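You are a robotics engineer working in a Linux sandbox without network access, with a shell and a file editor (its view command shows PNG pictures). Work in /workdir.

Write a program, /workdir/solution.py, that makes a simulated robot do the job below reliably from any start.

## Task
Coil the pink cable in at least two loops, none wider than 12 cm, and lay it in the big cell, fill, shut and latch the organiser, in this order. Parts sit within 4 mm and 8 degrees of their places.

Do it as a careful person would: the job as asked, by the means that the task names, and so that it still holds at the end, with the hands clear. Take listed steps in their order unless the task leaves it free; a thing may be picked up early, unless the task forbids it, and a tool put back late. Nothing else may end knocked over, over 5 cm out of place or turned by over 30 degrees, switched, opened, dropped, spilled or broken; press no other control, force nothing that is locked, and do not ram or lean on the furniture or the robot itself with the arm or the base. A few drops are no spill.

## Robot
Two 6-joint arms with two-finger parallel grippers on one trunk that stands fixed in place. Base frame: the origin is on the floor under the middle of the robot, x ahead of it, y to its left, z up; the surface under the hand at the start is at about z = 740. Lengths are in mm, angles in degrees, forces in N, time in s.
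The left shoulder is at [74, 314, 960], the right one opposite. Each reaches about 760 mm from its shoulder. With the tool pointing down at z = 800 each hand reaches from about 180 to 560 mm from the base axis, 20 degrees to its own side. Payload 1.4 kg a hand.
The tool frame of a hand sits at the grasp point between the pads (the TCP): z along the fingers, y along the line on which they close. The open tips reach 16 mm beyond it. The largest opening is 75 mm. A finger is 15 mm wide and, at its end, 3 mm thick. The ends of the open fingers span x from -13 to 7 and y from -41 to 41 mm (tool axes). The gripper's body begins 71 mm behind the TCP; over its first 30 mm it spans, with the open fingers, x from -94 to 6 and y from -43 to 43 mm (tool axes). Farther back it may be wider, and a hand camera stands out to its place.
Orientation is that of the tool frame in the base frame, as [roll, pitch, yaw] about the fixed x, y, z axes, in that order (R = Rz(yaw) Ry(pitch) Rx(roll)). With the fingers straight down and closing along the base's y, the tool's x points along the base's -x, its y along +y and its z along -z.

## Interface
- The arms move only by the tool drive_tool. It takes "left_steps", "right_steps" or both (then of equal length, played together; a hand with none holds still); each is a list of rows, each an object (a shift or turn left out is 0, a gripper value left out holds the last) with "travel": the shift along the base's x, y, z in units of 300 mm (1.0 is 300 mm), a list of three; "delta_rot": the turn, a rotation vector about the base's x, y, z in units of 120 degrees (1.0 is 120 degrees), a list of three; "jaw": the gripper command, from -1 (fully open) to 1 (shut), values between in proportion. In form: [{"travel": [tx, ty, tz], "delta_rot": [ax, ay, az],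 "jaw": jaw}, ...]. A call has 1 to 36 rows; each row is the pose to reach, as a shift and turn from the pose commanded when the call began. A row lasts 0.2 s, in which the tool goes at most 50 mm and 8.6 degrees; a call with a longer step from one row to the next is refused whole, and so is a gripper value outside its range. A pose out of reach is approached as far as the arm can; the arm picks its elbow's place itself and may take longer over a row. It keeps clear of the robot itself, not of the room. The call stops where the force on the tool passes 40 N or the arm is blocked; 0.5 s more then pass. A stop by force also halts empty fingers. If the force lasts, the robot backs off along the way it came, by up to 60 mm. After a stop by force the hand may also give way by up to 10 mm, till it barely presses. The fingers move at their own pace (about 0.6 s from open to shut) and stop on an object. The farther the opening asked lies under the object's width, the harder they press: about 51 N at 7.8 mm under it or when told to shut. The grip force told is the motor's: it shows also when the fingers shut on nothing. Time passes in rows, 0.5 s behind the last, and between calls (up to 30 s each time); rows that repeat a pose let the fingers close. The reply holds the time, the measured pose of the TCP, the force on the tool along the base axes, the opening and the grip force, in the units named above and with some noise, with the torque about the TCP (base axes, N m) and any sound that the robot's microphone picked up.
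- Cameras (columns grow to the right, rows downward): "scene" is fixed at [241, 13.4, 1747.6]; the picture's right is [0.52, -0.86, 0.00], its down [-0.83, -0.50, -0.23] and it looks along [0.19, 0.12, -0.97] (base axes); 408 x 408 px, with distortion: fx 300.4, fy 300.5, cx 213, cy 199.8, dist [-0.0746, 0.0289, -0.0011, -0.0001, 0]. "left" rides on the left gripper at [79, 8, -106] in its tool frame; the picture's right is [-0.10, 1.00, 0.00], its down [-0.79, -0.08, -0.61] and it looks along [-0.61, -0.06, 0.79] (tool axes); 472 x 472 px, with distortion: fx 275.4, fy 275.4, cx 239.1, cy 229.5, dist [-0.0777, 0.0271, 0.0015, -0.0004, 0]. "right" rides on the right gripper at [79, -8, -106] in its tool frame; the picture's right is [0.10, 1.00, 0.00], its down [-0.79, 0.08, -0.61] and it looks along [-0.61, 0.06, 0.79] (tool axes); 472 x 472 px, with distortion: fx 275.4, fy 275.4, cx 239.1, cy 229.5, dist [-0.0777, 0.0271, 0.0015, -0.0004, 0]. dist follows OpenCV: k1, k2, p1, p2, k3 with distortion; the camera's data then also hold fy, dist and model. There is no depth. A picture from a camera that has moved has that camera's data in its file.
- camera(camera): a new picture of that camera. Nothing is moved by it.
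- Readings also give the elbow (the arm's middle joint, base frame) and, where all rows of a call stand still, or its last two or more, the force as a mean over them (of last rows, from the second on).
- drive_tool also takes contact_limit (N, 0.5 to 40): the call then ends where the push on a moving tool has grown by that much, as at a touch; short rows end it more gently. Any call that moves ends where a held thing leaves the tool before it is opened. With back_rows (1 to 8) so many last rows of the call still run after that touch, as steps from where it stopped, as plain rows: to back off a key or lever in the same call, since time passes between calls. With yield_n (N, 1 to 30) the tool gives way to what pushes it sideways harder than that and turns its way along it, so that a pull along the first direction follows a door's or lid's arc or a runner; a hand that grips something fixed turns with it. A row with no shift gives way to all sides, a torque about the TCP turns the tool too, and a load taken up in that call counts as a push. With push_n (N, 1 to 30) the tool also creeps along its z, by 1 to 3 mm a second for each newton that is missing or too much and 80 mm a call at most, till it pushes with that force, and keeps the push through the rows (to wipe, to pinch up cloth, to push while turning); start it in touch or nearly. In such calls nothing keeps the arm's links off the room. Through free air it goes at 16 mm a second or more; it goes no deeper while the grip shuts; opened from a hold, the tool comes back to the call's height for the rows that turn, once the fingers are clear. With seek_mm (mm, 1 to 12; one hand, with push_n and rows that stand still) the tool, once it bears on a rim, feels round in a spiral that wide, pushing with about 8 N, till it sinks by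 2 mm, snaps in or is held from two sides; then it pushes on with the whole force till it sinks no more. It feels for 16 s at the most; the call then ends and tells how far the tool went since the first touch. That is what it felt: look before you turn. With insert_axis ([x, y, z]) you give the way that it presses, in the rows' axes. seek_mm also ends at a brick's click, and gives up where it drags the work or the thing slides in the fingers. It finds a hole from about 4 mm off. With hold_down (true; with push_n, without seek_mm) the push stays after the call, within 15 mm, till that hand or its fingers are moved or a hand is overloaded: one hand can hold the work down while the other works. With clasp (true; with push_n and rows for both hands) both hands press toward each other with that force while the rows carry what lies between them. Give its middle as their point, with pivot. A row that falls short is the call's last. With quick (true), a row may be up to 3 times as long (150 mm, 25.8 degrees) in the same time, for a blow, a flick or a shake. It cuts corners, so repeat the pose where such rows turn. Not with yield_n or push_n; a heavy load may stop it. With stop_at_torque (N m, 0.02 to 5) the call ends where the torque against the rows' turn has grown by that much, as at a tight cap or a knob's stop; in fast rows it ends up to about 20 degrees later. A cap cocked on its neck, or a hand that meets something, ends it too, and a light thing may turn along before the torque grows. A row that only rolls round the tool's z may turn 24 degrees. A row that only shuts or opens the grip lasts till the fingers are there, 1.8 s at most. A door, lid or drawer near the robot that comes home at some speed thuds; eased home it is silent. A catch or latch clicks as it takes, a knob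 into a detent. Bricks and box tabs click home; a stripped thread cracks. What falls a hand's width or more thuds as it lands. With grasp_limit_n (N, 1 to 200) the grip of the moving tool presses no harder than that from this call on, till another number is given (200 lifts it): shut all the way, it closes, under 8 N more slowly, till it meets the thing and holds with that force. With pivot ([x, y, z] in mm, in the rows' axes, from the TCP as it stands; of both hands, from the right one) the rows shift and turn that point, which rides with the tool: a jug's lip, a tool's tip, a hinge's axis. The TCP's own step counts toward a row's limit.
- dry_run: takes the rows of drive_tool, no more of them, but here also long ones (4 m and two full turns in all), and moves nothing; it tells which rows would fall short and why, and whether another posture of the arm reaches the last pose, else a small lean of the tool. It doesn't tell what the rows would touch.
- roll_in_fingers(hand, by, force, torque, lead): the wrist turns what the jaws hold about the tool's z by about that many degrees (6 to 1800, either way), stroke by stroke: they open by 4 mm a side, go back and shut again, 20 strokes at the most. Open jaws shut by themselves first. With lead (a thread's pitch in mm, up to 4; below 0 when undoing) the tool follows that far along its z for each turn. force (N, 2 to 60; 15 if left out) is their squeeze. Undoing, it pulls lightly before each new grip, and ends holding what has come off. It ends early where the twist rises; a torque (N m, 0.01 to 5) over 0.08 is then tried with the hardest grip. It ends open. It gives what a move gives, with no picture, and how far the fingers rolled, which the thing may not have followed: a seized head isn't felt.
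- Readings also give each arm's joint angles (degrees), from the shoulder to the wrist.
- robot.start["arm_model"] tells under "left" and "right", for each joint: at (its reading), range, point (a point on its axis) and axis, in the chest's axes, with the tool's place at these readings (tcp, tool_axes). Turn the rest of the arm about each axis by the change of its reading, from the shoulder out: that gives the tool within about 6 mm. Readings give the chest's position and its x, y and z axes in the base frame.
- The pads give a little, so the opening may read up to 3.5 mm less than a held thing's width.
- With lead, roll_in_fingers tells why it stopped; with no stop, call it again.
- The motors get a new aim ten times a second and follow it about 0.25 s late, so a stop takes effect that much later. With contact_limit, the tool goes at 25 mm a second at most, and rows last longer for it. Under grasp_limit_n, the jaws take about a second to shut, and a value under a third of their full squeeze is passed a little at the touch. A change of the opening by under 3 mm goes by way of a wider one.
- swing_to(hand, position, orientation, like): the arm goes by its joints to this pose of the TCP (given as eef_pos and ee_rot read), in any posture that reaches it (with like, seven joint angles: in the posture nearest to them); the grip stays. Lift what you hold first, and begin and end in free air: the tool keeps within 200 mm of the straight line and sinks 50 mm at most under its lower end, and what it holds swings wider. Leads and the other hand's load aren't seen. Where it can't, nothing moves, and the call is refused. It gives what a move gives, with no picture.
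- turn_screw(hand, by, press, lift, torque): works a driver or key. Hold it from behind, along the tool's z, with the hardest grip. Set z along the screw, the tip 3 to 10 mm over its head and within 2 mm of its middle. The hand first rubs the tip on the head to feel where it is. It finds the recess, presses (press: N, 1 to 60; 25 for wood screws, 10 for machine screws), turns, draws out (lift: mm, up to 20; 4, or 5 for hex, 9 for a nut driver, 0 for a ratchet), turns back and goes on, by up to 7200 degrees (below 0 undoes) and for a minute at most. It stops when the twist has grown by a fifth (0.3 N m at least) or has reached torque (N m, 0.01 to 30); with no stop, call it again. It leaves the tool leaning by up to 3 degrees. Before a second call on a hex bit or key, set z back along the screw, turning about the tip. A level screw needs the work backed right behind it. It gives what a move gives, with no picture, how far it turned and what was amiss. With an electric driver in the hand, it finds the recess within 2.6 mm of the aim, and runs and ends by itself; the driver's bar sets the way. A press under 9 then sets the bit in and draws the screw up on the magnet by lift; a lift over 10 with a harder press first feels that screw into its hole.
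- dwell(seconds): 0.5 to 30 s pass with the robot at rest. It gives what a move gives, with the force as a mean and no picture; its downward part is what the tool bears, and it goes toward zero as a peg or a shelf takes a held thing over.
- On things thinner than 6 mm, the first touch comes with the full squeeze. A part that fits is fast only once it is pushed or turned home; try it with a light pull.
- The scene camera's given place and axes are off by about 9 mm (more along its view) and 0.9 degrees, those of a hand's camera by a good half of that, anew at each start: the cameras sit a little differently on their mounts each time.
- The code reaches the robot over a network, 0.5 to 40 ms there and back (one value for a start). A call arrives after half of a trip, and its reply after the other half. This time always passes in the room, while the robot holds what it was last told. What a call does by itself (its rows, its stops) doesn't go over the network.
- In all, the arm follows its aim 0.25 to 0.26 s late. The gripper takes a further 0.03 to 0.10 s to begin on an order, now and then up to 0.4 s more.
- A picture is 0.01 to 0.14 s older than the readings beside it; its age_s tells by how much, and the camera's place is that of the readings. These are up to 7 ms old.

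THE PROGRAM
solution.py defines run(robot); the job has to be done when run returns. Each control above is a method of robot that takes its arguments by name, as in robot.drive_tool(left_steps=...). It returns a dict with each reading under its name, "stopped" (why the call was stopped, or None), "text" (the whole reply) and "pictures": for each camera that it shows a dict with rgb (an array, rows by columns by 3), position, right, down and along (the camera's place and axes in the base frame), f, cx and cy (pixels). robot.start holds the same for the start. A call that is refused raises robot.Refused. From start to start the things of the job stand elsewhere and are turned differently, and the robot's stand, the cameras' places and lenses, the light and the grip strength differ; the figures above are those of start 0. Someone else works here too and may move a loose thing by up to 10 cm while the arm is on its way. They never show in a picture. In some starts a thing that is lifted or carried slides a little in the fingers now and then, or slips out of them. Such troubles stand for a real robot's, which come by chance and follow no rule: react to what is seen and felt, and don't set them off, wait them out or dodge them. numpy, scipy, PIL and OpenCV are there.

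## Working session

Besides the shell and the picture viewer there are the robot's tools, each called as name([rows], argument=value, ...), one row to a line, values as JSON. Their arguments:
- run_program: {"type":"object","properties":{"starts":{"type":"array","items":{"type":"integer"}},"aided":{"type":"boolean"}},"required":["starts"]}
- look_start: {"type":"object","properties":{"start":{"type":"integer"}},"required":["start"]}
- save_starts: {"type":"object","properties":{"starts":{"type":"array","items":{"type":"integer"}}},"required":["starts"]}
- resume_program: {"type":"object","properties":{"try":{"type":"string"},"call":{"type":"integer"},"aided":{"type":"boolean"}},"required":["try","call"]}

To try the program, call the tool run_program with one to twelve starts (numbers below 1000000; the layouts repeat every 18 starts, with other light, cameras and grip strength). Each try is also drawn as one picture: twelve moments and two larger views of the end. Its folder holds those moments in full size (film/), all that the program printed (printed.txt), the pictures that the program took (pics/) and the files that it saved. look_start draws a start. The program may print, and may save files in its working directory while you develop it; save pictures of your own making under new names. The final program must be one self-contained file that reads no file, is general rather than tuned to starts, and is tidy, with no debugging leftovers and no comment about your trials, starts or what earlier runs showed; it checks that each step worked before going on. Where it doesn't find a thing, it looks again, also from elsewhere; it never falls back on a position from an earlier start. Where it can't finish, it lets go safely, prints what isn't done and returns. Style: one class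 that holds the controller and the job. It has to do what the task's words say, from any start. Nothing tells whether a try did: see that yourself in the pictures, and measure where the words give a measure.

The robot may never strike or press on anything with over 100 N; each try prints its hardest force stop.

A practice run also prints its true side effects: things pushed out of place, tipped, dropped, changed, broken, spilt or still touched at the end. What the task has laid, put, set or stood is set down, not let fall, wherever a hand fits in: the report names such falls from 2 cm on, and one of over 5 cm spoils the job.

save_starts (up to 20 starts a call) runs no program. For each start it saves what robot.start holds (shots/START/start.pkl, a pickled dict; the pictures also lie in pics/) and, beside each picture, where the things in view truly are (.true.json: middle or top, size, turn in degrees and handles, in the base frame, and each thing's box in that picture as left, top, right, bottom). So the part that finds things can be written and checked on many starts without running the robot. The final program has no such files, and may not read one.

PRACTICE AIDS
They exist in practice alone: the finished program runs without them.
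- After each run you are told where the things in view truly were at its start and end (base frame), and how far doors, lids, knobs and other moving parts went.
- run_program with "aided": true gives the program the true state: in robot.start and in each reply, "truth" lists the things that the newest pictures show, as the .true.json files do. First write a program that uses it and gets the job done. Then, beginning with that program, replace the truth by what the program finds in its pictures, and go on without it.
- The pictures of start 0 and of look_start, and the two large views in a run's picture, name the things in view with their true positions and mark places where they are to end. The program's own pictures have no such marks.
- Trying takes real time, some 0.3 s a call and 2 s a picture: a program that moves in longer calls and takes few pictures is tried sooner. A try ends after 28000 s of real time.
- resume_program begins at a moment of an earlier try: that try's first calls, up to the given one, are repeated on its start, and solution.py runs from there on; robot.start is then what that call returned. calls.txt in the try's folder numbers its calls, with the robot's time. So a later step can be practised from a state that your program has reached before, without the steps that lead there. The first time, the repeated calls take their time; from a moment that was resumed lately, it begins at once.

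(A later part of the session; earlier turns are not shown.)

```bash
cd /workdir && sed -n 1,480p dev/job.py
```

```text
"""Coil the pink cable, pack the cable organiser, shut it and latch it."""
from itertools import product

import cv2
import numpy as np
from scipy import ndimage as ndi
from scipy.spatial.transform import Rotation

HANDS = ('left', 'right')
SIDE = {'left': 1, 'right': -1}
OTHER = {'left': 'right', 'right': 'left'}
JOINTS = [0, 1, 3, 4, 5, 6]         # the joints that move, among the seven readings
TABLE = 740.0
RIM = 767.0                         # top of the organiser's walls
TIP = 16.0                          # the fingertips reach this far beyond the TCP
CAMERA = np.array([79.0, 0.0, -106.0])
HINGE = 66.0                        # behind the middle of the big cell
LID_OPEN = 188.4
PAD = np.array([0.0, 0.0, 13.0])    # where the fingertips pinch, in the tool frame
PLUG_PLACES = [(470, -300), (470, -150), (480, -430), (560, -250), (350, -250), (350, -420), (480, -20)]
CABLE = 885.0
ELBOW_BENT = 34.0                   # the least bend of the elbow that keeps the arm from being stretched
MAP_CENTRE, MAP_HALF = np.array([400.0, -180.0]), np.array([280, 460])
OUTLINE = np.array([[90, 7, -126], [90, -7, -126], [-88, 46, -72], [-88, -46, -72], [-3, 51, -56], [-3, -51, -56],
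                    [0, 22, 5], [0, -22, 5], [-57, 27, -173], [-57, -27, -173], [-100, 0, -165]], float)
BALLS = np.array([[-3, 0, 8, 12], [-12, 0, -15, 20], [-25, 0, -42, 30], [-15, 22, -86, 25], [-15, -22, -86, 25],
                  [-70, 22, -86, 25], [-70, -22, -86, 25], [-44, 0, -135, 42], [-44, 0, -190, 45], [-95, 0, -165, 35],
                  [-44, 0, -250, 45], [85, 0, -118, 28], [40, 0, -115, 20]], float)
LEANS = np.array([lean for lean in product(range(-48, 49, 8), repeat=2) if np.hypot(*lean) < 52])
MIDDLE = 415.0
ANCHOR = [52.0, 34.0]
LOBES = {1: ((55, 25, 50, 28), 8, (45, -150), [(-10, -38, 282, 264), (95, -52, 236, 401), (17, -40, 189, 446), (-64, -47, 91, 456), (-84, -52, 117, 489), (-22, -26, 36, 490), (-14, -22, 9, 490)]),
         -1: ((8,), 24, (40, -160), [(10, -38, 282, 250), (-95, -52, 236, 390), (-17, -40, 189, 432), (64, -47, 91, 435), (84, -52, 117, 465), (22, -26, 36, 460), (16, -24, 14, 460)])}


def turn(axis, degrees):
    """Rotation matrix about 'x', 'y', 'z' or a unit vector."""
    axis = np.eye(3)['xyz'.index(axis)] if isinstance(axis, str) else np.asarray(axis, float)
    x, y, z = axis
    cross = np.array([[0, -z, y], [z, 0, -x], [-y, x, 0]])
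    angle = np.radians(degrees)
    return np.eye(3) + np.sin(angle) * cross + (1 - np.cos(angle)) * cross @ cross


def spin(vector):
    """Rotation matrix of a rotation vector in degrees."""
    return Rotation.from_rotvec(vector, degrees=True).as_matrix()


def twist(matrix):
    """Rotation vector, in degrees, of a rotation matrix."""
    return Rotation.from_matrix(matrix).as_rotvec(degrees=True)


def facing(yaw, lean=0.0, roll=0.0):
    """Tool axes with the fingers down, the camera behind them as seen along yaw, and the tips leaning ahead."""
    return turn('z', yaw) @ turn('y', -lean) @ turn('x', roll) @ np.diag([-1.0, 1.0, -1.0])


def heading(degrees):
    return np.array([np.cos(np.radians(degrees)), np.sin(np.radians(degrees))])


def bearing(vector):
    return np.degrees(np.arctan2(vector[1], vector[0]))


def wrap(degrees):
    return (degrees + 180.0) % 360.0 - 180.0


def lid_point(along, depth, angle=LID_OPEN):
    """(back, height) of a point of the lid, `along` from the hinge and `depth` outside its rim."""
    c, s = heading(angle)
    return HINGE - along * c + depth * s, RIM + along * s + depth * c


def organiser_lines():
    """Bright lines of the open organiser as (left, back, height) from the middle of the big cell."""
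    def frame(right, left, near, far):
        near, far = np.array(near, float), np.array(far, float)
        trim = 4 * (far - near) / np.linalg.norm(far - near)
        return [((right + 4, *near), (left - 4, *near)), ((right + 4, *far), (left - 4, *far)),
                ((right, *(near + trim)), (right, *(far - trim))), ((left, *(near + trim)), (left, *(far - trim)))]
    lines = frame(-67, 133.5, (-63, RIM), (63, RIM))
    lines += [((66.9, -61, 766.2), (66.9, 61, 766.2)), ((69, 0, 766.2), (131.5, 0, 766.2))]
    lines += frame(-54.9, 121.6, (-50.6, 741.2), (50.6, 741.2))
    lines += frame(-67, 133.2, lid_point(2.2, 0.9), lid_point(127.4, 0.9))
    lines += frame(-54.9, 121.6, lid_point(12.5, 7), lid_point(116.5, 7))
    return np.array(lines, float)


LINES = organiser_lines()
RIM_LINES, BODY_LINES = 6, 10       # how many of the lines belong to the rim, and to the body


class Job:
    """The controller of the two arms and the job that they do."""

    class Failed(Exception):
        """A step could not be finished."""

    def __init__(self, robot):
        self.robot = robot
        self.reply = robot.start
        chest = np.array(robot.start['chest position'], float)
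        self.arm = {}
        for hand in HANDS:
            model = robot.start['arm_model'][hand]
            axes = np.array(model['axis'], float)[JOINTS]
            self.arm[hand] = dict(
                at=np.array(model['at'], float)[JOINTS], range=np.array(model['range'], float)[JOINTS],
                points=np.array(model['point'], float)[JOINTS] + chest,
                axes=axes / np.linalg.norm(axes, axis=1)[:, None], tcp=np.array(model['tcp'], float) + chest,
                tool=Rotation.from_matrix(np.array(model['tool_axes'], float).T).as_matrix())
        self.error = {hand: np.zeros(12) for hand in HANDS}     # joint offsets; camera shift and turn on its mount
        self.command, self.target, self.aims = {}, {}, {}       # where each hand was sent: as read, truly, as joints
        for hand in HANDS:
            self.resume(hand)
        self.level = {hand: 0.0 for hand in HANDS}              # how much higher than reckoned the tips touch
        self.box = None                                         # x, y of the big cell and the heading of its back

    # ---------------------------------------------------------------- kinematics

    def chain(self, hand, angles):
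        """Tool pose at these joint angles, with a point on each joint's axis and that axis."""
        arm = self.arm[hand]
        rot, shift, points, axes = np.eye(3), np.zeros(3), [], []
        for point, axis, change in zip(arm['points'], arm['axes'], angles - arm['at']):
            points.append(rot @ point + shift)
            axes.append(rot @ axis)
            step = turn(axis, change)
            shift = rot @ (point - step @ point) + shift
            rot = rot @ step
        return rot @ arm['tcp'] + shift, rot @ arm['tool'], np.array(points), np.array(axes)

    def solve(self, hand, pos, rot, margin=2.0, seed=None, loose=False):
        """Joint readings that truly put the tool at this pose, or None; if loose, as near to the pose as they get."""
        arm, offset, lever = self.arm[hand], self.error[hand][:6], 60 if loose else 150
        low, high = np.maximum(arm['range'][:, 0] + margin, [-180, -180, ELBOW_BENT, -180, 0, -180]), arm['range'][:, 1] - margin
        if seed is None:
            base = bearing(pos[:2] - arm['points'][0, :2]) * arm['axes'][0, 2]
            wrist = wrap(bearing(-rot[:2, 0]) - base * arm['axes'][0, 2]) * np.sign(arm['axes'][5, 2])
            seed = [base, 25, 95, 55, 90, wrist]
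        angles = np.clip(seed, low, high)
        for _ in range(30):
            p, r, points, axes = self.chain(hand, angles + offset)
            miss = np.r_[pos - p, np.radians(twist(rot @ r.T)) * lever]
            size = np.linalg.norm(miss)
            if size < 0.1:
                return angles
            jac = np.vstack([np.cross(axes, p - points).T, axes.T * lever])
            pull = jac.T @ miss
            jac[:, (angles <= low) & (pull < 0) | (angles >= high) & (pull > 0)] = 0
            step = np.linalg.solve(jac.T @ jac + (400 if loose else 25) * np.eye(6), jac.T @ miss * min(1, 100 / size))
            angles = np.clip(angles + np.degrees(step), low, high)
        return angles if loose else None

    def reachable(self, hand, pos, rot, margin=4.0):
        """Whether the arm reaches this pose with the hand clear of the robot's platform and of the other hand."""
        if self.platform_gap(pos, rot) < -8 or self.hand_gap(pos, rot, *self.pose(OTHER[hand])) < 10:
            return False
        angles = self.solve(hand, np.asarray(pos, float), rot, margin)
        if angles is None:
            return False
        read = self.chain(hand, angles)[:2]
        return self.platform_gap(*read) > 4 and self.hand_gap(*read, *self.reading(OTHER[hand])) > 18

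    @staticmethod
    def platform_gap(pos, rot):
        points = pos + OUTLINE @ rot.T
        return np.hypot(np.maximum(points[:, 0] - 143, 0), np.maximum(np.abs(points[:, 2] - 827) - 25, 0)).min() - 34

    @staticmethod
    def hand_gap(pos, rot, other_pos, other_rot):
        ours, theirs = pos + BALLS[:, :3] @ rot.T, other_pos + BALLS[:, :3] @ other_rot.T
        return (np.linalg.norm(ours[:, None] - theirs, axis=2) - BALLS[:, 3:] - BALLS[:, 3]).min()

    def angles(self, hand):
        return np.array(self.reply[hand + '_joint angles'], float)[JOINTS]

    def reading(self, hand):
        return (np.array(self.reply[hand + '_eef_pos'], float),
                Rotation.from_euler('xyz', self.reply[hand + '_ee_rot'], degrees=True).as_matrix())

    def corrected(self, hand, angles, pos, rot):
        """Where something on the hand truly is that is read at this pose."""
        p0, r0, _, _ = self.chain(hand, angles)
        p1, r1, _, _ = self.chain(hand, angles + self.error[hand][:6])
        fix = r1 @ r0.T
        return p1 + fix @ (pos - p0), fix @ rot

    def pose(self, hand):
        return self.corrected(hand, self.angles(hand), *self.reading(hand))

    def opening(self, hand):
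        return self.reply[hand + '_grip_width']

    # ---------------------------------------------------------------- motion

    def swivel(self, hand, angles):
        """How far the first and the last joint together turn a hand about the vertical."""
        signs = np.sign(self.arm[hand]['axes'][:, 2])
        return angles[0] * signs[0] + angles[5] * signs[5]

    def path(self, hand, start, pos, rot, step, angle):
        """Joint readings along the way to a true pose: on a straight line if the arm allows, else by the joints."""
        end = self.solve(hand, pos, rot, 1.5)
        if end is None:
            end = self.solve(hand, pos, rot, 1.5, start, loose=True)
        (p0, r0, _, _), (p1, r1, _, _) = (self.chain(hand, angles + self.error[hand][:6]) for angles in (start, end))
        total = r1 @ r0.T
        yaw = bearing([total[0, 0] + total[1, 1], total[1, 0] - total[0, 1]])
        wanted = self.swivel(hand, end) - self.swivel(hand, start)
        yaw = wanted + wrap(yaw - wanted)       # the way round that the wrist's range allows
        tilt = twist(turn('z', -yaw) @ total)
        swing = np.hypot(abs(yaw) + abs(tilt[2]), np.linalg.norm(tilt[:2]))
        shares = np.linspace(0, 1, int(max(np.linalg.norm(p1 - p0) / step, swing / angle)) + 2)[1:]
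        plain = start + shares[:, None] * (end - start)
        straight = [self.solve(hand, p0 + (p1 - p0) * share, turn('z', yaw * share) @ spin(tilt * share) @ r0, 1.0, seed)
                    for share, seed in zip(shares, plain)]
        return list(plain) if any(angles is None for angles in straight) else straight

    def drive(self, hand, *goals, step=45.0, angle=8.0, jaw=None, hold=0, **options):
        """Take a hand through true poses (position, axes), then hold for some rows; False if it stops or falls short."""
        way, poses = [self.aims[hand]], [self.command[hand]]
        for pos, rot in goals:
            way += self.path(hand, way[-1], np.array(pos, float), rot, step, angle)
        for angles in way[1:]:
            (p0, r0), (p1, r1, _, _) = poses[-1], self.chain(hand, angles)
            p1[0] += max(0.0, 4 - self.platform_gap(p1, r1))
            swing = twist(r1 @ r0.T)
            count = int(max(np.linalg.norm(p1 - p0) / 49.5, np.linalg.norm(swing) / 8.5)) + 1
            poses += [(p0 + (p1 - p0) * share, spin(swing * share) @ r0) for share in np.arange(1, count + 1) / count]
        self.aims[hand], self.target[hand] = way[-1], self.chain(hand, way[-1] + self.error[hand][:6])[:2]
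        poses = poses[1:] + poses[-1:] * hold
        grip = {} if jaw is None else {'jaw': float(np.clip(1 - jaw / 37.5, -1, 1))}
        for part in np.array_split(np.arange(len(poses)), (len(poses) + 21) // 22):
            p0, r0 = self.command[hand]
            rows = [dict(travel=list((poses[k][0] - p0) / 300), delta_rot=list(twist(poses[k][1] @ r0.T) / 120), **grip)
                    for k in part]
            self.reply = self.robot.drive_tool(**{hand + '_steps': rows}, **options)
            self.command[hand] = poses[part[-1]]
            behind = np.linalg.norm(self.reading(hand)[0] - self.command[hand][0])
            if self.reply['stopped'] or 'out of reach' in self.reply['text'] or behind > 45:
                self.note('short:', round(behind), [l[l.find('row'):] for l in self.reply['text'].split('\n') if 'row' in l])
                self.resume(hand)
                return False
        return True

    def resume(self, hand):
        """Take the place where a hand stands as the one that it was sent to."""
        self.command[hand], self.target[hand], self.aims[hand] = self.reading(hand), self.pose(hand), self.angles(hand)

    def move(self, hand, pos=None, rot=None, **options):
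        pos = self.target[hand][0] if pos is None else pos
        rot = self.target[hand][1] if rot is None else rot
        return self.drive(hand, (pos, rot), **options)

    def grip(self, hand, width, hold=0, **options):
        """Open to this width; 0 shuts the fingers with their full squeeze."""
        return self.move(hand, jaw=width, hold=hold, **options)

    def park(self, hand):
        """Take a hand up and out to its own side."""
        pos, rot = self.pose(hand)
        if pos[2] < 880:
            self.rise(hand, 890)
        self.move(hand, [280, 440 * SIDE[hand], 950], facing(10 * SIDE[hand]))

    def rise(self, hand, height):
        """Go straight up to this height."""
        return self.move(hand, np.r_[self.target[hand][0][:2], height])

    def tip(self, hand):
        pos, rot = self.pose(hand)
        return pos + rot @ PAD

    def resting(self, hand, point, rot, width, surface):
        """Place of the TCP with the pads round a point and the lowest corner of the fingers on a surface."""
        low = TIP * -rot[2, 2] + 6 * abs(rot[2, 0]) + width / 2 * abs(rot[2, 1])
        return np.r_[np.asarray(point)[:2] - (rot @ PAD)[:2], surface + low + self.level[hand]]

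    def pinch(self, hand, point, rot, width, surface=TABLE):
        """Set the open fingertips lightly on the surface round a point and shut them; gives the opening."""
        pos = self.resting(hand, point, rot, width, surface)
        self.move(hand, pos + [0, 0, 45], rot, jaw=width)
        self.move(hand, pos + [0, 0, 9], step=20)
        lag = np.clip(self.pose(hand)[0] - self.target[hand][0], -8, 8)
        for deeper in (4, 8, 12):
            self.move(hand, pos - lag - [0, 0, deeper], step=5, hold=1)
            above = self.pose(hand)[0][2] - pos[2]
            if above + deeper > 2.0:
                break
        self.note('pinch', hand, np.round(point), width, 'lag', lag, 'err', self.pose(hand)[0] - pos, deeper, self.reply[hand + '_ft_force'])
        self.level[hand] += np.clip(above, -4, 1)
        self.move(hand, pos - lag + [0, 0, min(above, 1) - 2], jaw=0, hold=3)
        return self.opening(hand)

    def note(self, *words):
        print(round(self.reply['t'], 1), *words, file=open('log.txt', 'a'))

    # ---------------------------------------------------------------- pictures

    def picture(self, hand):
        """A picture of a hand's camera with the joint readings that go with it."""
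        self.reply = {**self.reply, **self.robot.camera(camera=hand)}
        shot = self.reply['pictures'][hand]
        rgb = np.asarray(shot['rgb'], np.float32)
        return dict(hand=hand, rgb=rgb, angles=self.angles(hand), tool=self.reading(hand),
                    focal=np.array([shot['f'], shot['fy']]), middle=np.array([shot['cx'], shot['cy']]),
                    dist=np.array(shot['dist'], float), pos=np.array(shot['position'], float),
                    rot=np.array([shot['right'], shot['down'], shot['along']], float).T,
                    pink=3 * (rgb @ np.float32([1, -1.5, 0.5])) / (rgb.sum(2) + 30),
                    bright=np.log(cv2.GaussianBlur(0.6 * rgb[..., 2] + 0.4 * rgb[..., 1], (0, 0), 0.7) + 25))

    def camera(self, view):
        """True place and axes of the camera that took a view."""
        hand, error = view['hand'], self.error[view['hand']]
        pos, rot = self.corrected(hand, view['angles'], view['pos'], view['rot'])
        tool = self.chain(hand, view['angles'] + error[:6])[1]
        return pos + tool @ error[6:9], spin(tool @ error[9:]) @ rot

    def project(self, view, points, camera=None):
        """Pixels of points in the base frame; those out of sight land outside the picture."""
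        pos, rot = camera or self.camera(view)
        local = (np.asarray(points, float) - pos) @ rot
        x, y = (local[..., k] / np.maximum(local[..., 2], 1e-3) for k in (0, 1))
        r2 = np.minimum(x * x + y * y, 3.0)
        k1, k2, p1, p2, k3 = view['dist']
        radial = 1 + r2 * (k1 + r2 * (k2 + r2 * k3))
        bent = np.stack([x * radial + 2 * p1 * x * y + p2 * (r2 + 2 * x * x),
                         y * radial + 2 * p2 * x * y + p1 * (r2 + 2 * y * y)], -1)
        return np.where((r2 < 3.0)[..., None], bent * view['focal'] + view['middle'], -99.0)

    def overhead(self, view, layer, centre, half, height, yaw=0.0, cell=1.0, fill=0.0):
        """A layer of a view on a level plane: rows run along yaw, columns to the left of it."""
        rows, cols = (np.arange(-(n // cell), n // cell + 1) * cell for n in np.broadcast_to(half, 2))
        flat = centre[:2] + rows[:, None, None] * heading(yaw) + cols[None, :, None] * heading(yaw + 90)
        pixels = self.project(view, np.dstack([flat, height(flat) if callable(height) else np.full(flat.shape[:2], height)])).astype(np.float32)
        return cv2.remap(layer, pixels[..., 0], pixels[..., 1], cv2.INTER_LINEAR, borderValue=fill)

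    def aim(self, hand, point, yaw=0.0, lean=0.0, roll=0.0, height=920.0, tilt=np.eye(3)):
        """A reachable pose, leaning more if need be, whose camera has the point in the clear part of its picture."""
        for extra in (0, 10, 20, 30, 40):
            rot = tilt @ facing(yaw, lean + extra, roll)
            eye, ray = rot @ CAMERA, rot @ np.array([-0.28, 0.0, 0.96])
            pos = np.r_[point[:2] - eye[:2] + ray[:2] * (height + eye[2] - TABLE) / ray[2], height]
            if (pos + rot @ [-130, 0, -130])[0] < 570 and self.reachable(hand, pos, rot):
                return pos, rot
        return None

    def look(self, hand, point, **how):
        """A picture of a place on the table, or None if the hand cannot take it that way."""
        goal = self.aim(hand, np.asarray(point, float), **how)
        if goal is None or not self.move(hand, *goal, jaw=75, hold=1):
            return None
        return self.picture(hand)

    def radial(self, hand, point):
        """Heading from the arm's first axis to a point."""
        return bearing(np.asarray(point)[:2] - self.arm[hand]['points'][0, :2])

    # ---------------------------------------------------------------- the organiser and the calibration

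    def placed(self, points, box=None):
        """Base-frame place of (left, back, height) points of the organiser."""
        box = self.box if box is None else box
        points = np.asarray(points, float)
        flat = box[:2] + points[..., :1] * heading(box[2] + 90) + points[..., 1:2] * heading(box[2])
        return np.concatenate([flat, points[..., 2:] + sum(box[3:])], -1)

    def spot_box(self, view, centre=(330, 20), radius=190, yaws=np.arange(-50, 51, 2.0), lifts=(0,)):
        """Score and pose (x, y, heading, seeming lift) of the best match of the organiser's rim in a view."""
        centre, best, half = np.array(centre, float), (0.0, None), radius + 150
        for yaw, lift in product(yaws, lifts):
            top = self.overhead(view, view['bright'], centre, half, RIM + lift, yaw, 2.0, np.nan)
            ridges = []
            for axis in (0, 1):
                ridge = np.nan_to_num(top - np.maximum(np.roll(top, 2, axis), np.roll(top, -2, axis)))
                ridge = ndi.uniform_filter1d(np.clip(ridge, -0.03, 0.08), 7, 1 - axis)
                ridges.append(ndi.maximum_filter1d(ridge, 3, axis).clip(0))
            score = 0
            for (a, b), weight in zip(LINES[:RIM_LINES, :, 1::-1], (1, 1, 1, 1, 2, 2)):
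                axis, length = int(a[0] != b[0]), int(np.linalg.norm(b - a) / 2)
                line = ndi.uniform_filter1d(ridges[axis], length, 1 - axis) * length * weight
                score = score + np.roll(line, -np.round((a + b) / 4).astype(int), (0, 1))
            score = score[75:-75, 75:-75]
            if score.max() > best[0]:
                back, left = (np.array(np.unravel_index(score.argmax(), score.shape)) - radius // 2) * 2.0
                best = score.max(), np.r_[centre + back * heading(yaw) + left * heading(yaw + 90), yaw, lift]
        return best

    def edges(self, view, box, lines, reach):
        """Points on the organiser's lines, each with the nearest bright ridge in the view and the normal there."""
        counts = (np.linalg.norm(lines[:, 1] - lines[:, 0], axis=1) / 4).astype(int)
        points = np.vstack([np.linspace(a, b, n) for (a, b), n in zip(lines, counts)])
        ahead = points + np.repeat((lines[:, 1] - lines[:, 0]) / counts[:, None], counts, 0)
        pixels = self.project(view, self.placed(points, box))
        along = self.project(view, self.placed(ahead, box)) - pixels
        along /= np.linalg.norm(along, axis=1)[:, None] + 1e-9
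        normal = np.c_[-along[:, 1], along[:, 0]]
        offsets = np.arange(-reach - 3, reach + 3.1, 0.5)
        across = pixels[:, None] + offsets[:, None] * normal[:, None]
        profile = np.mean([ndi.map_coordinates(view['bright'], (across + k * along[:, None]).T[::-1], order=1,
                                               cval=np.nan).T for k in (-2, 0, 2)], 0)
        flanks = profile[:, :-12], profile[:, 12:]
        ridge = np.nan_to_num(profile[:, 6:-6] - 0.6 * np.maximum(*flanks) - 0.4 * np.minimum(*flanks))
        offsets = offsets[6:-6]
        peak = (ridge * np.exp(-0.5 * (offsets / reach) ** 2)).argmax(1)
        inner = np.clip(peak, 1, len(offsets) - 2)
        before, top, after = (ridge[np.arange(len(ridge)), inner + k] for k in (-1, 0, 1))
        offset = offsets[inner] + np.clip(0.25 * (before - after) / np.minimum(before - 2 * top + after, -1e-6), -.5, .5)
        good = (top > 0.04) & (peak == inner)
        return points[good], (pixels + offset[:, None] * normal)[good], normal[good]

    def edge_terms(self, view, box, found):
        """Distances of found edges from the model's, and their slopes for the arm's errors and the box's pose."""
        points, pixels, normal = found
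        hand, (pos, rot) = view['hand'], self.camera(view)
        world = self.placed(points, box)
        now = self.project(view, world, (pos, rot))
        slope = np.stack([((self.project(view, world + 0.1 * e, (pos, rot)) - now) * normal).sum(1) / 0.1
                          for e in np.eye(3)], 1)
        _, tool, pivots, axes = self.chain(hand, view['angles'] + self.error[hand][:6])

        def about(pivot, axis):
            return np.radians((np.cross(axis, world - pivot) * slope).sum(1))
        arm = np.c_[np.transpose([-about(p, a) for p, a in zip(pivots, axes)]), -slope @ tool,
                    np.transpose([-about(pos, a) for a in tool.T])]
        return ((pixels - now) * normal).sum(1), arm, np.c_[slope[:, :2], about(np.r_[box[:2], 0], [0, 0, 1])]

    def fingertips(self, views):
        """Pixels of the two open fingertips, which stand dark in all the views of one hand."""
        grey = np.percentile([view['rgb'].mean(2) / np.median(view['rgb'][:200]) for view in views], 75, 0)
        found = []
        for x, y in np.round(self.tip_pixels(views[0])).astype(int):
            patch = ndi.gaussian_filter(grey[y - 40:y + 60, x - 45:x + 45], 0.7)
            level = 0.55 * np.percentile(patch[-25:], 25) + 0.45 * np.percentile(patch[:25], 15)
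            labels = ndi.label(ndi.binary_opening(patch < level, np.ones((2, 2))))[0]
            rows, cols = np.nonzero(labels == np.bincount(labels[-1], minlength=2)[1:].argmax() + 1)
            found.append([cols[rows < rows.min() + 3].mean() + x - 45, rows.min() + y - 40.5])
        return np.array(found)

    def tip_pixels(self, view):
        """Where the open fingertips should show in a view."""
        pos, rot = self.corrected(view['hand'], view['angles'], *view['tool'])
        return self.project(view, pos + np.array([[6, -39, 15.5], [6, 39, 15.5]]) @ rot.T)

    def tip_terms(self, view, found):
        """Distances of the found fingertips from the model's, and their slopes for the camera's mount."""
        error, now, slopes = self.error[view['hand']], self.tip_pixels(view), []
        for k in range(6, 12):
            error[k] += 0.01
            slopes.append((self.tip_pixels(view) - now).ravel() / 0.01)
            error[k] -= 0.01
        return (found - now).ravel(), np.transpose(slopes)

    def calibrate(self, views):
        """Fit both arms' joint offsets and camera mounts, and the organiser's pose, to its lines in the views."""
        self.box = np.median([view['box'][:3] for view in views], 0)
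        prior = np.r_[np.tile([2.0] * 5 + [3.0] + [3.5] * 3 + [0.5] * 3, 2), 100, 100, 100] ** -2.0
        own = [[view for view in views if view['hand'] == hand] for hand in HANDS]
        tips = [self.fingertips(some) for some in own]
        for first, (count, reach) in enumerate(((RIM_LINES, 6), (RIM_LINES, 8), (RIM_LINES, 5), (None, 5), (None, 3.5),
                                                (None, 2.5), (None, 2.5))):
            found = [self.edges(view, self.box if first else view['box'], LINES[:count], reach) for view in views]
            for scale in (4, 1, 0.4) if first else (100, 10, 3, 1):
                normal = np.diag(prior)
                pull = -prior * np.r_[self.error['left'], self.error['right'], 0, 0, 0]
                for view, edges in zip(views, found):
                    miss, arm, box = self.edge_terms(view, self.box, edges)
                    jac = np.zeros((len(miss), 27))
                    jac[:, 12 * HANDS.index(view['hand']):][:, :12], jac[:, 24:] = arm, box
                    weighted = jac.T * 0.25 / (1 + (miss / (scale * reach / 2)) ** 2)
                    normal, pull = normal + weighted @ jac, pull + weighted @ miss
                    view['fit'] = int((np.abs(miss) < 1).sum())
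                for k, (some, seen) in enumerate(zip(own, tips)):
                    (miss, jac), mount = self.tip_terms(some[0], seen), slice(12 * k + 6, 12 * k + 12)
                    if abs(miss[1] - miss[3]) < 5 and abs(miss[0] - miss[2]) < 18:
```

```bash
cd /workdir && sed -n 481,943p dev/job.py
```

```text
                        normal[mount, mount] += 10 * jac.T @ jac
                        pull[mount] += 10 * jac.T @ miss
                step = np.linalg.solve(normal, pull)
                self.error = {hand: self.error[hand] + step[12 * k:12 * k + 12] for k, hand in enumerate(HANDS)}
                self.box = self.box + step[24:]

    def register(self, views, box):
        """Match the organiser in each view and calibrate; again from the result while some views do not fit."""
        for attempt in range(3):
            for view in views:
                view['score'], view['box'] = self.spot_box(view, box[:2], 60, box[2] + np.arange(-14, 15, 2.0),
                                                           np.arange(-32, 33, 8.0))
            good = [view for view in views if view['score'] > 14]
            if any(sum(view['hand'] == hand for view in good) < 3 for hand in HANDS):
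                raise self.Failed('the organiser was not found')
            self.calibrate(good)
            box = self.box
            if min(view['fit'] for view in good) > 200:
                break

    def survey(self):
        """Find the organiser and calibrate both arms on it."""
        for hand in sorted(HANDS, key=lambda h: -SIDE[h] * self.pose(h)[0][1]):
            self.park(hand)
        views, box = [], None
        for hand in HANDS:
            side = SIDE[hand]
            for point in ((340, 70), (340, -60), (340, 200), (450, 50)) if box is None else ():
                view = self.look(hand, point, lean=10, height=960)
                score, found = self.spot_box(view) if view else (0, None)
                if score > 20:
                    box = found
                    break
            if box is None:
                self.park(hand)
                continue
            middle = self.placed([30, 25, TABLE], box)
            for swing, lean, roll, height in ((70, 0, 0, 930), (45, 20, 0, 940), (20, 0, 18, 890), (0, 0, 0, 870),
                                              (-10, 25, 0, 900), (-45, 0, -12, 910), (-70, 0, 0, 930)):
                view = self.look(hand, middle, yaw=self.radial(hand, middle) + side * swing, lean=lean,
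                                 roll=side * roll, height=height)
                if view:
                    views.append(view)
            self.park(hand)
        self.register(views, box)
        self.target = {hand: self.chain(hand, self.aims[hand] + self.error[hand][:6])[:2] for hand in HANDS}
        self.note('box', self.box, [(round(view['score']), view.get('fit')) for view in views], *self.error.values())
        return views

    # ---------------------------------------------------------------- the pink cable

    def pink_map(self, view, centre, half, height=TABLE + 3):
        """How pink the table is round a place, one cell a millimetre; not a number where the view misses it."""
        return self.overhead(view, view['pink'], np.asarray(centre, float), half, height, fill=np.nan)

    def plugs(self, view, centre, half):
        """The pink plugs in a view, widest first, as (middle of the body, heading that it points to, width)."""
        top = self.pink_map(view, centre, half, TABLE + 5)
        mask = np.nan_to_num(top) > max(0.3, 0.55 * np.percentile(top[top > 0.3], 90) if np.any(top > 0.3) else 1)
        depth = ndi.distance_transform_edt(mask)
        labels, count = ndi.label(ndi.gaussian_filter(depth, 1.0) > 3.7)
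        cells, found = np.argwhere(mask), []
        for label in range(1, count + 1):
            core = np.argwhere(labels == label)
            middle = np.average(core, 0, depth[labels == label] ** 2)
            offsets = cells - middle
            reach = np.linalg.norm(offsets, axis=1)
            rays = middle + np.arange(9, 23)[:, None, None] * heading(np.arange(0, 360, 6.0)).T
            filled = ndi.uniform_filter1d(ndi.map_coordinates(mask * 1.0, rays.T, order=1).mean(1), 3, mode='wrap')
            course = 6.0 * np.argmax(filled - 0.6 * np.roll(filled, 30))
            neck = offsets[(reach > 15) & (reach < 21) & (offsets @ heading(course) > 0.87 * reach)]
            width = 2 * depth[labels == label].max() - 1
            unseen = np.isnan(top[tuple(slice(max(int(c) - 18, 0), int(c) + 19) for c in middle)]).any()
            if len(neck) > 3 and not unseen and 8.5 < width < 24:
                found.append((np.asarray(centre)[:2] + middle - half, bearing(-neck.mean(0)), width))
        return sorted(found, key=lambda plug: -plug[2])

    def find_plug(self, hand, places, wanted):
        """Look at one place after another till a plug is seen that passes a test."""
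        for place in places:
            view = self.look(hand, place, yaw=0.6 * self.radial(hand, place), lean=10, height=950)
            for plug in self.plugs(view, place, 220) if view else ():
                if wanted(plug):
                    return plug
        return None

    def cable_map(self, views):
        """Pink map of the right half of the table from several views, and the plugs that they show."""
        top, plugs = 0.0, []
        for place, view in views:
            top = np.fmax(top, self.pink_map(view, MAP_CENTRE, MAP_HALF, self.draped))
            plugs += [plug + (np.linalg.norm(plug[0] - place),) for plug in self.plugs(view, place, 200)]
        kept = []
        for plug in sorted(plugs, key=lambda plug: plug[3]):
            if all(np.linalg.norm(plug[0] - other[0]) > 18 for other in kept):
                kept.append(plug[:3])
        return top, sorted(kept, key=lambda plug: -plug[2])

    @staticmethod
    def trace(top, cell, course, length):
        """Cells, 4 mm apart, of the pinkest smooth line that leaves a cell of a map, and how pink each is."""
        score = ndi.gaussian_filter(np.clip(np.nan_to_num(top), 0, 0.7), 1.0)
        swings = np.arange(-21, 22, 3.5)
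        cells, courses, totals, steps = np.array([cell], float), np.array([course], float), np.zeros(1), []
        for _ in range(int(length / 4)):
            courses = (courses[:, None] + swings).ravel()
            cells = np.repeat(cells, len(swings), 0) + 4 * heading(courses).T
            pink = ndi.map_coordinates(score, cells.T, order=1)
            totals = (totals[:, None] - 0.0005 * swings ** 2).ravel() + pink
            order = np.argsort(-totals)
            bins = np.round(np.c_[cells / 3, courses / 12][order]).astype(int) @ [1 << 24, 1 << 12, 1]
            keep = order[np.sort(np.unique(bins, return_index=True)[1])[:300]]
            cells, courses, totals = cells[keep], courses[keep], totals[keep]
            steps.append((cells, pink[keep], keep // len(swings)))
        best, line = 0, []
        for cells, pink, parents in steps[::-1]:
            line.append([*cells[best], pink[best]])
            best = parents[best]
        return np.array(line)[::-1, :2], np.array(line)[::-1, 2]

    def cable(self):
        """The cable as it lies, as points 4 mm apart that run anticlockwise from plug to plug, or None."""
        near, far = max(self.box[0] - 50, 250), min(self.box[0] + 160, 540)
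        views, origin = [], MAP_CENTRE - MAP_HALF
        for places in ([(near, -30), (far, -60), (far, -290), (near, -270)], [(near, -470), (far, -470)]):
            for x, y in places:
                place = np.array([x, self.box[1] + y])
                view = self.look('right', place, yaw=0.6 * self.radial('right', place), lean=5, height=950)
                views += [(place, view)] if view else []
            top, plugs = self.cable_map(views)
            for point, pointing, width in plugs:
                cells, pink = self.trace(top, point - 12 * heading(pointing) - origin, pointing + 180, CABLE)
                line = cells + origin
                lost = np.sum((pink < 0.25) & (line[:, 0] > 205))
                ends = [other for other in plugs if other[0] is not point and np.linalg.norm(other[0] - line[-1]) < 45]
                self.note('cable', np.round(point), round(pointing), round(width), lost, len(ends))
                if lost < 12 and (ends or len(views) > 4):
                    line = line[::1 if cv2.contourArea(np.float32(line), True) > 0 else -1]
                    self.plot(top, line - origin)
                    return line
        self.plot(top, np.zeros((0, 2)))
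        return None

    def local(self, points):
        """How far places lie behind and to the left of the middle of the big cell."""
        return tuple((np.asarray(points)[..., :2] - self.box[:2]) @ heading(self.box[2] + k) for k in (0, 90))

    def off_box(self, points):
        """How far places lie outside the open organiser, seen from above."""
        back, left = self.local(points)
        return np.hypot(np.maximum(np.abs(back - 68) - 138, 0), np.maximum(np.abs(left - 33.5) - 102, 0))

    def in_cell(self, points):
        """How far places lie inside the walls of the big cell."""
        back, left = self.local(points)
        return np.minimum(61 - np.abs(back), 65 - np.abs(left))

    def draped(self, points):
        """The likely height of cable that lies over these places."""
        return np.interp(self.off_box(points), (10, 110), (RIM + 3, TABLE + 3))

    def relief(self, points):
        """Height of the table and the open organiser under these places, its walls taken thick."""
        back, left = self.local(points)
        lid = RIM - 0.146 * (back - HINGE)
        return np.select([self.in_cell(points) > 4, (np.abs(back) < 70) & (np.abs(left - 33.5) < 107),
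                          (np.abs(back - 130) < 55) & (np.abs(left - 33.5) < 94), self.off_box(points) < 6],
                         [TABLE + 2, RIM, lid - 6, lid], TABLE)

    def clears_box(self, pos, rot, width):
        """Whether the fingers, open this wide, keep off the organiser."""
        edge = np.vstack([np.linspace([x0, side * (width / 2 + 3), TIP], [x1, side * (width / 2 + 14), -71], 12)
                          for x0, x1 in ((-9, -94), (7, 7)) for side in (-1, 1)])
        points = pos + edge @ rot.T
        return np.all(points[:, 2] > np.where(self.relief(points) > TABLE + 2, self.relief(points) - 3, 0))

    def strand_grip(self, hand, line, indices, leans, flips=(0,), asides=(0, -15, 15)):
        """The first of these points of the cable that a hand can pinch cleanly, with its heading, the yaw and the lean."""
        for k in indices:
            others = np.delete(line, slice(max(k - 9, 0), k + 10), 0)
            if np.linalg.norm(others - line[k], axis=1).min() < 22 or self.relief(line[k]) == RIM:
                continue
            surface = RIM - 8 if self.in_cell(line[k]) > 0 else self.relief(line[k])
            course = bearing(line[k - 3] - line[k + 3])
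            for aside, lean, flip in product(asides, leans, flips):
                rot = facing(course + flip + aside, lean)
                pos = self.resting(hand, line[k], rot, 28, surface)
                if self.clears_box(pos, rot, 28) and all(self.reachable(hand, pos + shift, rot, 6) for shift in ([-8, 0, -8], [0, 0, 50])):
                    return k, course, course + flip + aside, lean
        return None

    def locate_strand(self, point, course):
        """Place in space of the strand near a point, from a view on either side of it, or None."""
        for hand, aside, side in product(HANDS, (0, 35, -35), (0, 12, -12)):
            hows = [dict(yaw=self.radial(hand, point) + aside, height=885, tilt=turn(np.r_[heading(course), 0], side + tilt))
                    for tilt in (-15, 15)]
            if all(self.aim(hand, point, **how) for how in hows):
                break
        views = [self.look(hand, point, **how) for how in hows]
        if hand == 'right':
            self.park(hand)
        if None in views:
            return None
        best = (0.0, None)
        for height, swing in product(np.arange(TABLE + 3, 815, 2.5), np.arange(-20, 21, 4.0)):
            first, second = (self.overhead(view, view['pink'], point, (14, 22), height, course + swing).clip(0, 0.8)
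                             for view in views)
            match = ndi.uniform_filter1d(np.minimum(first, second).mean(0), 3) - 0.003 * np.abs(np.arange(-22, 23))
            if match.max() > best[0]:
                best = match.max(), np.r_[point + (match.argmax() - 22) * heading(course + swing + 90), height]
        self.note('strand', hand, point, round(course), round(best[0], 2), best[1])
        return best[1] if best[0] > 0.3 else None

    def pinch_strand(self, hand, point, course, yaw, lean):
        """Pinch the bare cable, on the table or where it spans the organiser; False if it is not found there."""
        rot = facing(yaw, lean)
        point = np.r_[point, TABLE + 2] if self.off_box(point) > 110 else self.locate_strand(point, course)
        if point is None:
            return False
        floor = float(self.relief(point))
        pos = self.resting(hand, point, rot, 28, max(point[2] - 8, floor))
        if not self.approach(hand, pos, rot, jaw=28):
            return False
        if point[2] < floor + 9:
            self.pinch(hand, point, rot, 28, floor)
            return True
        self.move(hand, pos + [0, 0, 25], rot, step=25)
        lag = np.clip(self.pose(hand)[0] - self.target[hand][0], -8, 8)
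        self.move(hand, pos - lag, step=15, hold=1)
        return self.move(hand, jaw=0, hold=3)

    def approach(self, hand, pos, rot, **options):
        """Go to a place above a pose, clear of all that lies on the table."""
        for up in (100, 80, 65, 50):
            if self.reachable(hand, pos + [0, 0, up], rot, 1):
                break
        return self.move(hand, pos + [0, 0, up], rot, **options)

    def bow(self, along):
        """Place and heading on the curve that the cable should lie in, this far from the cell toward the wide plug."""
        steps = np.linspace(0, along, 40)
        courses = np.clip(45 - np.degrees(steps / 105), -90, 100)
        return self.box[:2] + heading(courses).mean(1) * along, courses[-1]

    def take_middle(self):
        """Draw the cable across the big cell and get its middle into the left fingers; gives their lean."""
        wanted = int(MIDDLE / 4)
        near = sorted(range(wanted - 70, wanted + 45), key=lambda k: abs(k - wanted))
        missed = False
        for attempt in range(8):
            line = self.cable()
            if line is None:
                continue
            self.park('right')
            grip = final = self.strand_grip('left', line, [k for k in near[:9] if self.off_box(line[k]) < 60], (-12,))
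            grip = grip or self.strand_grip('left', line, near, (0, -12, 12, 24), (0, 180))
            self.note('left grip', grip and (4 * (grip[0] - wanted), line[grip[0]] - self.box[:2], np.round(grip[1:])))
            if grip is None or missed:
                pointing, missed = bearing(line[0] - line[2]), False
                self.fetch((line[0] + 12 * heading(pointing), pointing, 16))
                continue
            k, course, yaw, lean = grip
            missed = not self.pinch_strand('left', line[k], course, yaw, lean)
            if not missed:
                if final:
                    return lean
                spot, new = self.bow(4 * (wanted - k))
                turned = self.radial('left', line[k]) + wrap(yaw - self.radial('left', line[k]))
                self.sweep('left', [(*line[k], 810, turned), (*(spot + 25 * heading(new + 45)), 830, turned + wrap(new - course)),
                                    (*spot, RIM + 14, turned + wrap(new - course))], lean)
                self.let_go('left')
            self.park('left')
        return None

    def fetch(self, plug):
        """Draw the cable toward the organiser by its wide plug, and lay that down again on the right."""
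        grip = self.grip_plug(plug, 0)
        if grip:
            yaw, lean, _ = grip
            cell, spot = self.box[:2], self.parking()
            self.sweep('right', [(*self.tip('right')[:2], 830, yaw), (*(cell + [20, -60]), 930, 50), (*(cell + [50, 150]), 980, 60),
                                 (*(cell + [120, 100]), 930, 10), (spot[0] + 15, cell[1] - 20, 870, -60),
                                 (*spot, 790, -90), (*spot, TABLE + 7, -90)], lean)
            self.let_go('right')

    def parking(self):
        """Where the wide plug lies out of the way."""
        return np.array([min(self.box[0] + 180, 525), self.box[1] - 200])

    def sweep(self, hand, waypoints, pitch=0.0, wish=(0.0, 0.0), **options):
        """Carry the fingertips through (x, y, z, yaw), leaning as needed and turning as far as the wrist goes."""
        waypoints = np.array(waypoints, float)
        dense = [waypoints[0]]
        for a, b in zip(waypoints, waypoints[1:]):
            count = int(max(np.linalg.norm((b - a)[:3]) / 80, abs(b[3] - a[3]) / 24)) + 1
            dense += list(np.linspace(a, b, count + 1)[1:])
        goals, lean, leans = [], np.array(wish, float), []
        for *point, yaw in dense[::-1]:
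            radial = self.radial(hand, point)
            for room, choices in ((132, 5), (126, 5), (120, 5), (114, 30), (108, 90), (96, 130)):
                turned = np.clip(yaw, radial - room, radial + room)
                found = self.posture(hand, np.array(point), turned, pitch, 0.7 * lean + 0.3 * np.array(wish), choices)
                if found:
                    *goal, lean = found
                    goals.append(goal)
                    leans.append((round(turned), *lean))
                    break
            else:
                leans.append((round(yaw), 'none'))
        self.note('sweep', [l for l in leans[::-1] if l[1] == 'none' or np.hypot(*l[1:]) > 42], leans[-1], leans[0])
        self.yaw = leans[0][0]
        return bool(goals) and self.drive(hand, *goals[::-1], **options)

    def posture(self, hand, point, yaw, pitch, wish, choices=60):
        """The pose with the fingertips at a point whose lean is nearest to a wished one, with that lean."""
        for lean in LEANS[np.argsort(np.linalg.norm(LEANS - wish, axis=1))][:choices]:
            rot = spin([-lean[1], lean[0], 0]) @ facing(yaw, pitch)
            if self.reachable(hand, point - rot @ PAD, rot):
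                return point - rot @ PAD, rot, lean
        return None

    def settle(self, hand):
        """Make up for the joints' give, so that the hand truly stands where it was sent."""
        pos, rot = self.target[hand]
        self.move(hand, pos + np.clip(pos - self.pose(hand)[0], -12, 12), step=20)

    def anchor(self, pitch, yaw, radius=None, height=None, roll=42.0):
        radius, height = radius or ANCHOR[0], height or ANCHOR[1]
        """Hold the middle of the cable over the side of the big cell, with the left hand leaning out of the way."""
        options = product((0, 6, 12, 20, 30), (0, 8, 16), (0, -8, -16, 8, -26))
        for back, less, more in sorted(options, key=lambda option: 1.5 * option[0] + option[1] + abs(option[2]) / 2):
            course = yaw - back * np.sign(yaw - 10)
            rot = turn(np.r_[heading(course), 0], less - roll) @ facing(course, pitch + more)
            pos = np.r_[self.box[:2] + radius * heading(course + 90), TABLE + height] - rot @ PAD
            if self.reachable('left', pos - [8, 0, 0], rot):
                (back or less or more) and self.note('anchor', course, roll - less, more, pitch)
                self.move('left', pos, rot, step=25)
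                return self.settle('left')
        raise self.Failed('the left hand cannot hold the cable over the big cell')

    def plug_stance(self, point, pointing, sense):
        """Yaw and lean of the right hand on a plug: turned as far against the sense as it goes, else along the plug."""
        radial = self.radial('right', point)
        first = radial - sense * 150 + sense * ((sense * (pointing - radial) + 150) % 180) if sense else pointing
        options = product((0, 180) if sense else (0,), (0, 7, 14, 20), (0, 12, -12, 24, -24, 36, 46))
        for flip, aside, lean in sorted(options, key=lambda option: option[0] + 2 * option[1] + abs(option[2])):
            yaw = first + sense * flip - aside * np.sign(first - radial)
            rot = facing(yaw, lean)
            pos = self.resting('right', point, rot, 36, TABLE)
            front = (pos + np.array([[-130, 0, -130], CAMERA]) @ rot.T)[:, 0].max()
            if front < max(570, point[0] + 45) and self.clears_box(pos, rot, 36) and all(
                    self.reachable('right', pos + [0, 0, up], rot) for up in (-8, 50)):
                return yaw, lean, first + sense * flip
        return None

    def grip_plug(self, plug, sense):
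        """Grip a plug with the right hand, after a closer look; gives the hand's yaw and lean and the plug's heading."""
        point, _, width = plug
        view = self.look('right', point, yaw=0.6 * self.radial('right', point), height=880)
        if view: self.show(view, np.array(point), 120)
        near = [seen for seen in (self.plugs(view, point, 110) if view else []) if abs(seen[2] - width) < 3.5]
        point, pointing, _ = min(near or [plug], key=lambda seen: np.linalg.norm(seen[0] - point))
        stance = self.plug_stance(point, pointing, sense)
        if stance is None:
            return self.note('no stance', point, pointing)
        yaw, lean, along = stance
        self.approach('right', self.resting('right', point, facing(yaw, lean), 36, TABLE), facing(yaw, lean))
        held = 8 < self.pinch('right', point, facing(yaw, lean), 36) < 18
        self.note('grip', np.round(point - self.box[:2]), round(pointing), 'yaw', round(yaw), lean, self.opening('right'))
        if not held:
            self.grip('right', 36)
            self.rise('right', 850)
            return None
        return yaw, lean, pointing + yaw - along

    def let_go(self, hand):
        self.grip(hand, self.opening(hand) + 12, hold=1)
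        pos, rot = self.target[hand]
        self.move(hand, pos - 70 * rot[:, 2] if rot[2, 2] < -0.8 else pos + [0, 0, 70], step=25)

    def park_plug(self, places):
        """Lay the wide plug out of the way of the small one."""
        for attempt in range(3):
            plug = self.find_plug('right', places, lambda plug: plug[2] > 14)
            grip = plug and self.grip_plug(plug, 0)
            if grip:
                spot = self.parking()
                self.sweep('right', [(*self.tip('right')[:2], 800, grip[0]), (*spot, 800, -85), (*spot, TABLE + 7, -85)], grip[1])
                return self.let_go('right')

    def lobe(self, sense, pointing, pitch):
        """Turn one plug round, stroke by stroke, and lay its half of the cable in the big cell as a loop."""
        before, during, spot, path = LOBES[sense]
        places = [self.box[:2] + p for p in ([100, -250], [0, -330], [150, -130], [150, -400])]
        course, path = during + 90 + 90 * sense, np.array(path, float)
        path[:, :2] = path[:, :2] @ turn('z', during)[:2, :2].T
        self.anchor(pitch, *before)
        for stroke in range(5):
            plug = self.find_plug('right', places, lambda plug: (plug[2] > 14) == (sense < 0))
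            grip = plug and self.grip_plug(plug, sense)
            if not grip:
                continue
            yaw, lean, seen = grip
            pointing += wrap(seen - pointing + sense * 60) - sense * 60
            start = (*self.tip('right')[:2], 800, yaw)
            can = sense * (pointing + self.radial('right', self.box) + sense * 114 - yaw - course)
            self.note('stroke', sense, 'pointing', round(pointing), 'can', round(can))
            if can > 400:
                way = [(*(self.box[:2] + w[:2]), TABLE + w[2], yaw + sense * max(0, sense * (course - pointing) + w[3]))
                       for w in path]
                self.sweep('right', [start, way[0]], lean, (0, -15))
                self.anchor(pitch, during)
                self.sweep('right', way, lean, (0, -15))
                self.anchor(pitch, during, 46, 22)
                self.note('laid', round(sense * (pointing + self.yaw - yaw - course)))
                self.let_go('right')
                return True
            at = np.array([max(self.box[0] + spot[0], 310), self.box[1] + spot[1]])
            while self.off_box(at) < 60:
                at[1] -= 5
            goal = self.radial('right', at) + sense * 114
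            self.sweep('right', [start, (*(at + [10, -30]), 830, (yaw + goal) / 2), (*at, 800, goal), (*at, TABLE + 6, goal)], lean)
            pointing += self.yaw - yaw
            self.note('turned to', round(pointing), at - self.box[:2])
            self.let_go('right')
            places = [at, at + [60, -100], at + [-50, -100]] + places
        return False

    def plot(self, top, cells):
        im = cv2.cvtColor(np.uint8(np.clip(np.nan_to_num(top, nan=.3), 0, 1) * 255), cv2.COLOR_GRAY2BGR)
        for k, c in enumerate(cells[::4]): cv2.circle(im, (int(c[1]), int(c[0])), 9 if k == 26 else 2, (0, 0, 255), -1)
        for a, b in LINES[[0, 1, 2, 3, 4, 10, 11, 12, 13]]: cv2.line(im, *(tuple(np.int32(self.placed(p)[:2] - MAP_CENTRE + MAP_HALF)[::-1].tolist()) for p in (a, b)), (0, 160, 0), 2)
        c = int(np.clip(self.box[1] - 120 - MAP_CENTRE[1] + MAP_HALF[1], 310, 610)); im = np.vstack([im, np.zeros((59, im.shape[1], 3), np.uint8)])[:, c - 310:c + 310]
        self.tile(im[::-1, ::-1].copy())

    def snap(self, tag='', half=260):
        shot = self.robot.camera(camera='scene')['pictures']['scene']
        view = dict(focal=np.array([shot['f'], shot['fy']]), middle=np.array([shot['cx'], shot['cy']]), dist=np.array(shot['dist'], float))
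        cam = np.array(shot['position'], float), np.array([shot['right'], shot['down'], shot['along']], float).T
        g = np.linspace(half, -half, 240); P = np.dstack([*np.meshgrid(self.box[0] + g, self.box[1] - 90 + g, indexing='ij'), np.full((240, 240), 750)])
        px = self.project(view, P, cam).astype(np.float32); im = cv2.remap(np.asarray(shot['rgb'], np.float32), px[..., 0], px[..., 1], cv2.INTER_CUBIC)
        im = np.uint8(np.clip(im[..., ::-1] * 110 / im.mean(), 0, 255)).copy(); cv2.putText(im, tag, (3, 14), 0, .5, (0, 255, 255), 1); self.tile(im)

    def spy(self, tag):
        truth = self.robot.camera(camera='scene').get('truth')
        self.note('spy', tag, [(t['name'][:12], t.get('centre'), t.get('yaw')) for t in truth or [] if 'guest cable org' in t['name']][:1])

    def raw(self, hand, box=(90, 390)):
        v = self.picture(hand); a, b = box; im = cv2.resize(np.uint8(np.clip(v['rgb'][a - 40:b - 40, a:b, ::-1] * 1.4, 0, 255)), (240, 240), interpolation=cv2.INTER_AREA)
        self.tile(im)

    def tile(self, im):
        self.tiles = getattr(self, 'tiles', []) + [cv2.resize(im, (160, 160), interpolation=cv2.INTER_AREA)]
        tiles = self.tiles + [np.zeros_like(self.tiles[0])] * (-len(self.tiles) % 12)
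        cv2.imwrite('tiles.png', np.vstack([np.hstack(tiles[k:k + 12]) for k in range(0, len(tiles), 12)]))

    def show(self, view, centre, half, strand=(), cell=None, yaw=0, width=0, height=TABLE + 3):
        im = np.uint8(np.clip(self.overhead(view, view['rgb'][..., ::-1].copy(), centre, half, height) * 1.3, 0, 255))
        for p in strand[::2]: cv2.circle(im, (int(p[1]), int(p[0])), 0, (255, 255, 0), -1)
        for sg in (-1, 1) if cell is not None else ():
            a, b = (cell + sg * (width + 3) / 2 * heading(yaw + 90) + k * heading(yaw) for k in (-6, 6))
            cv2.line(im, (int(a[1]), int(a[0])), (int(b[1]), int(b[0])), (0, 255, 0), 2)
        self.tile(im[::-1, ::-1].copy())
```

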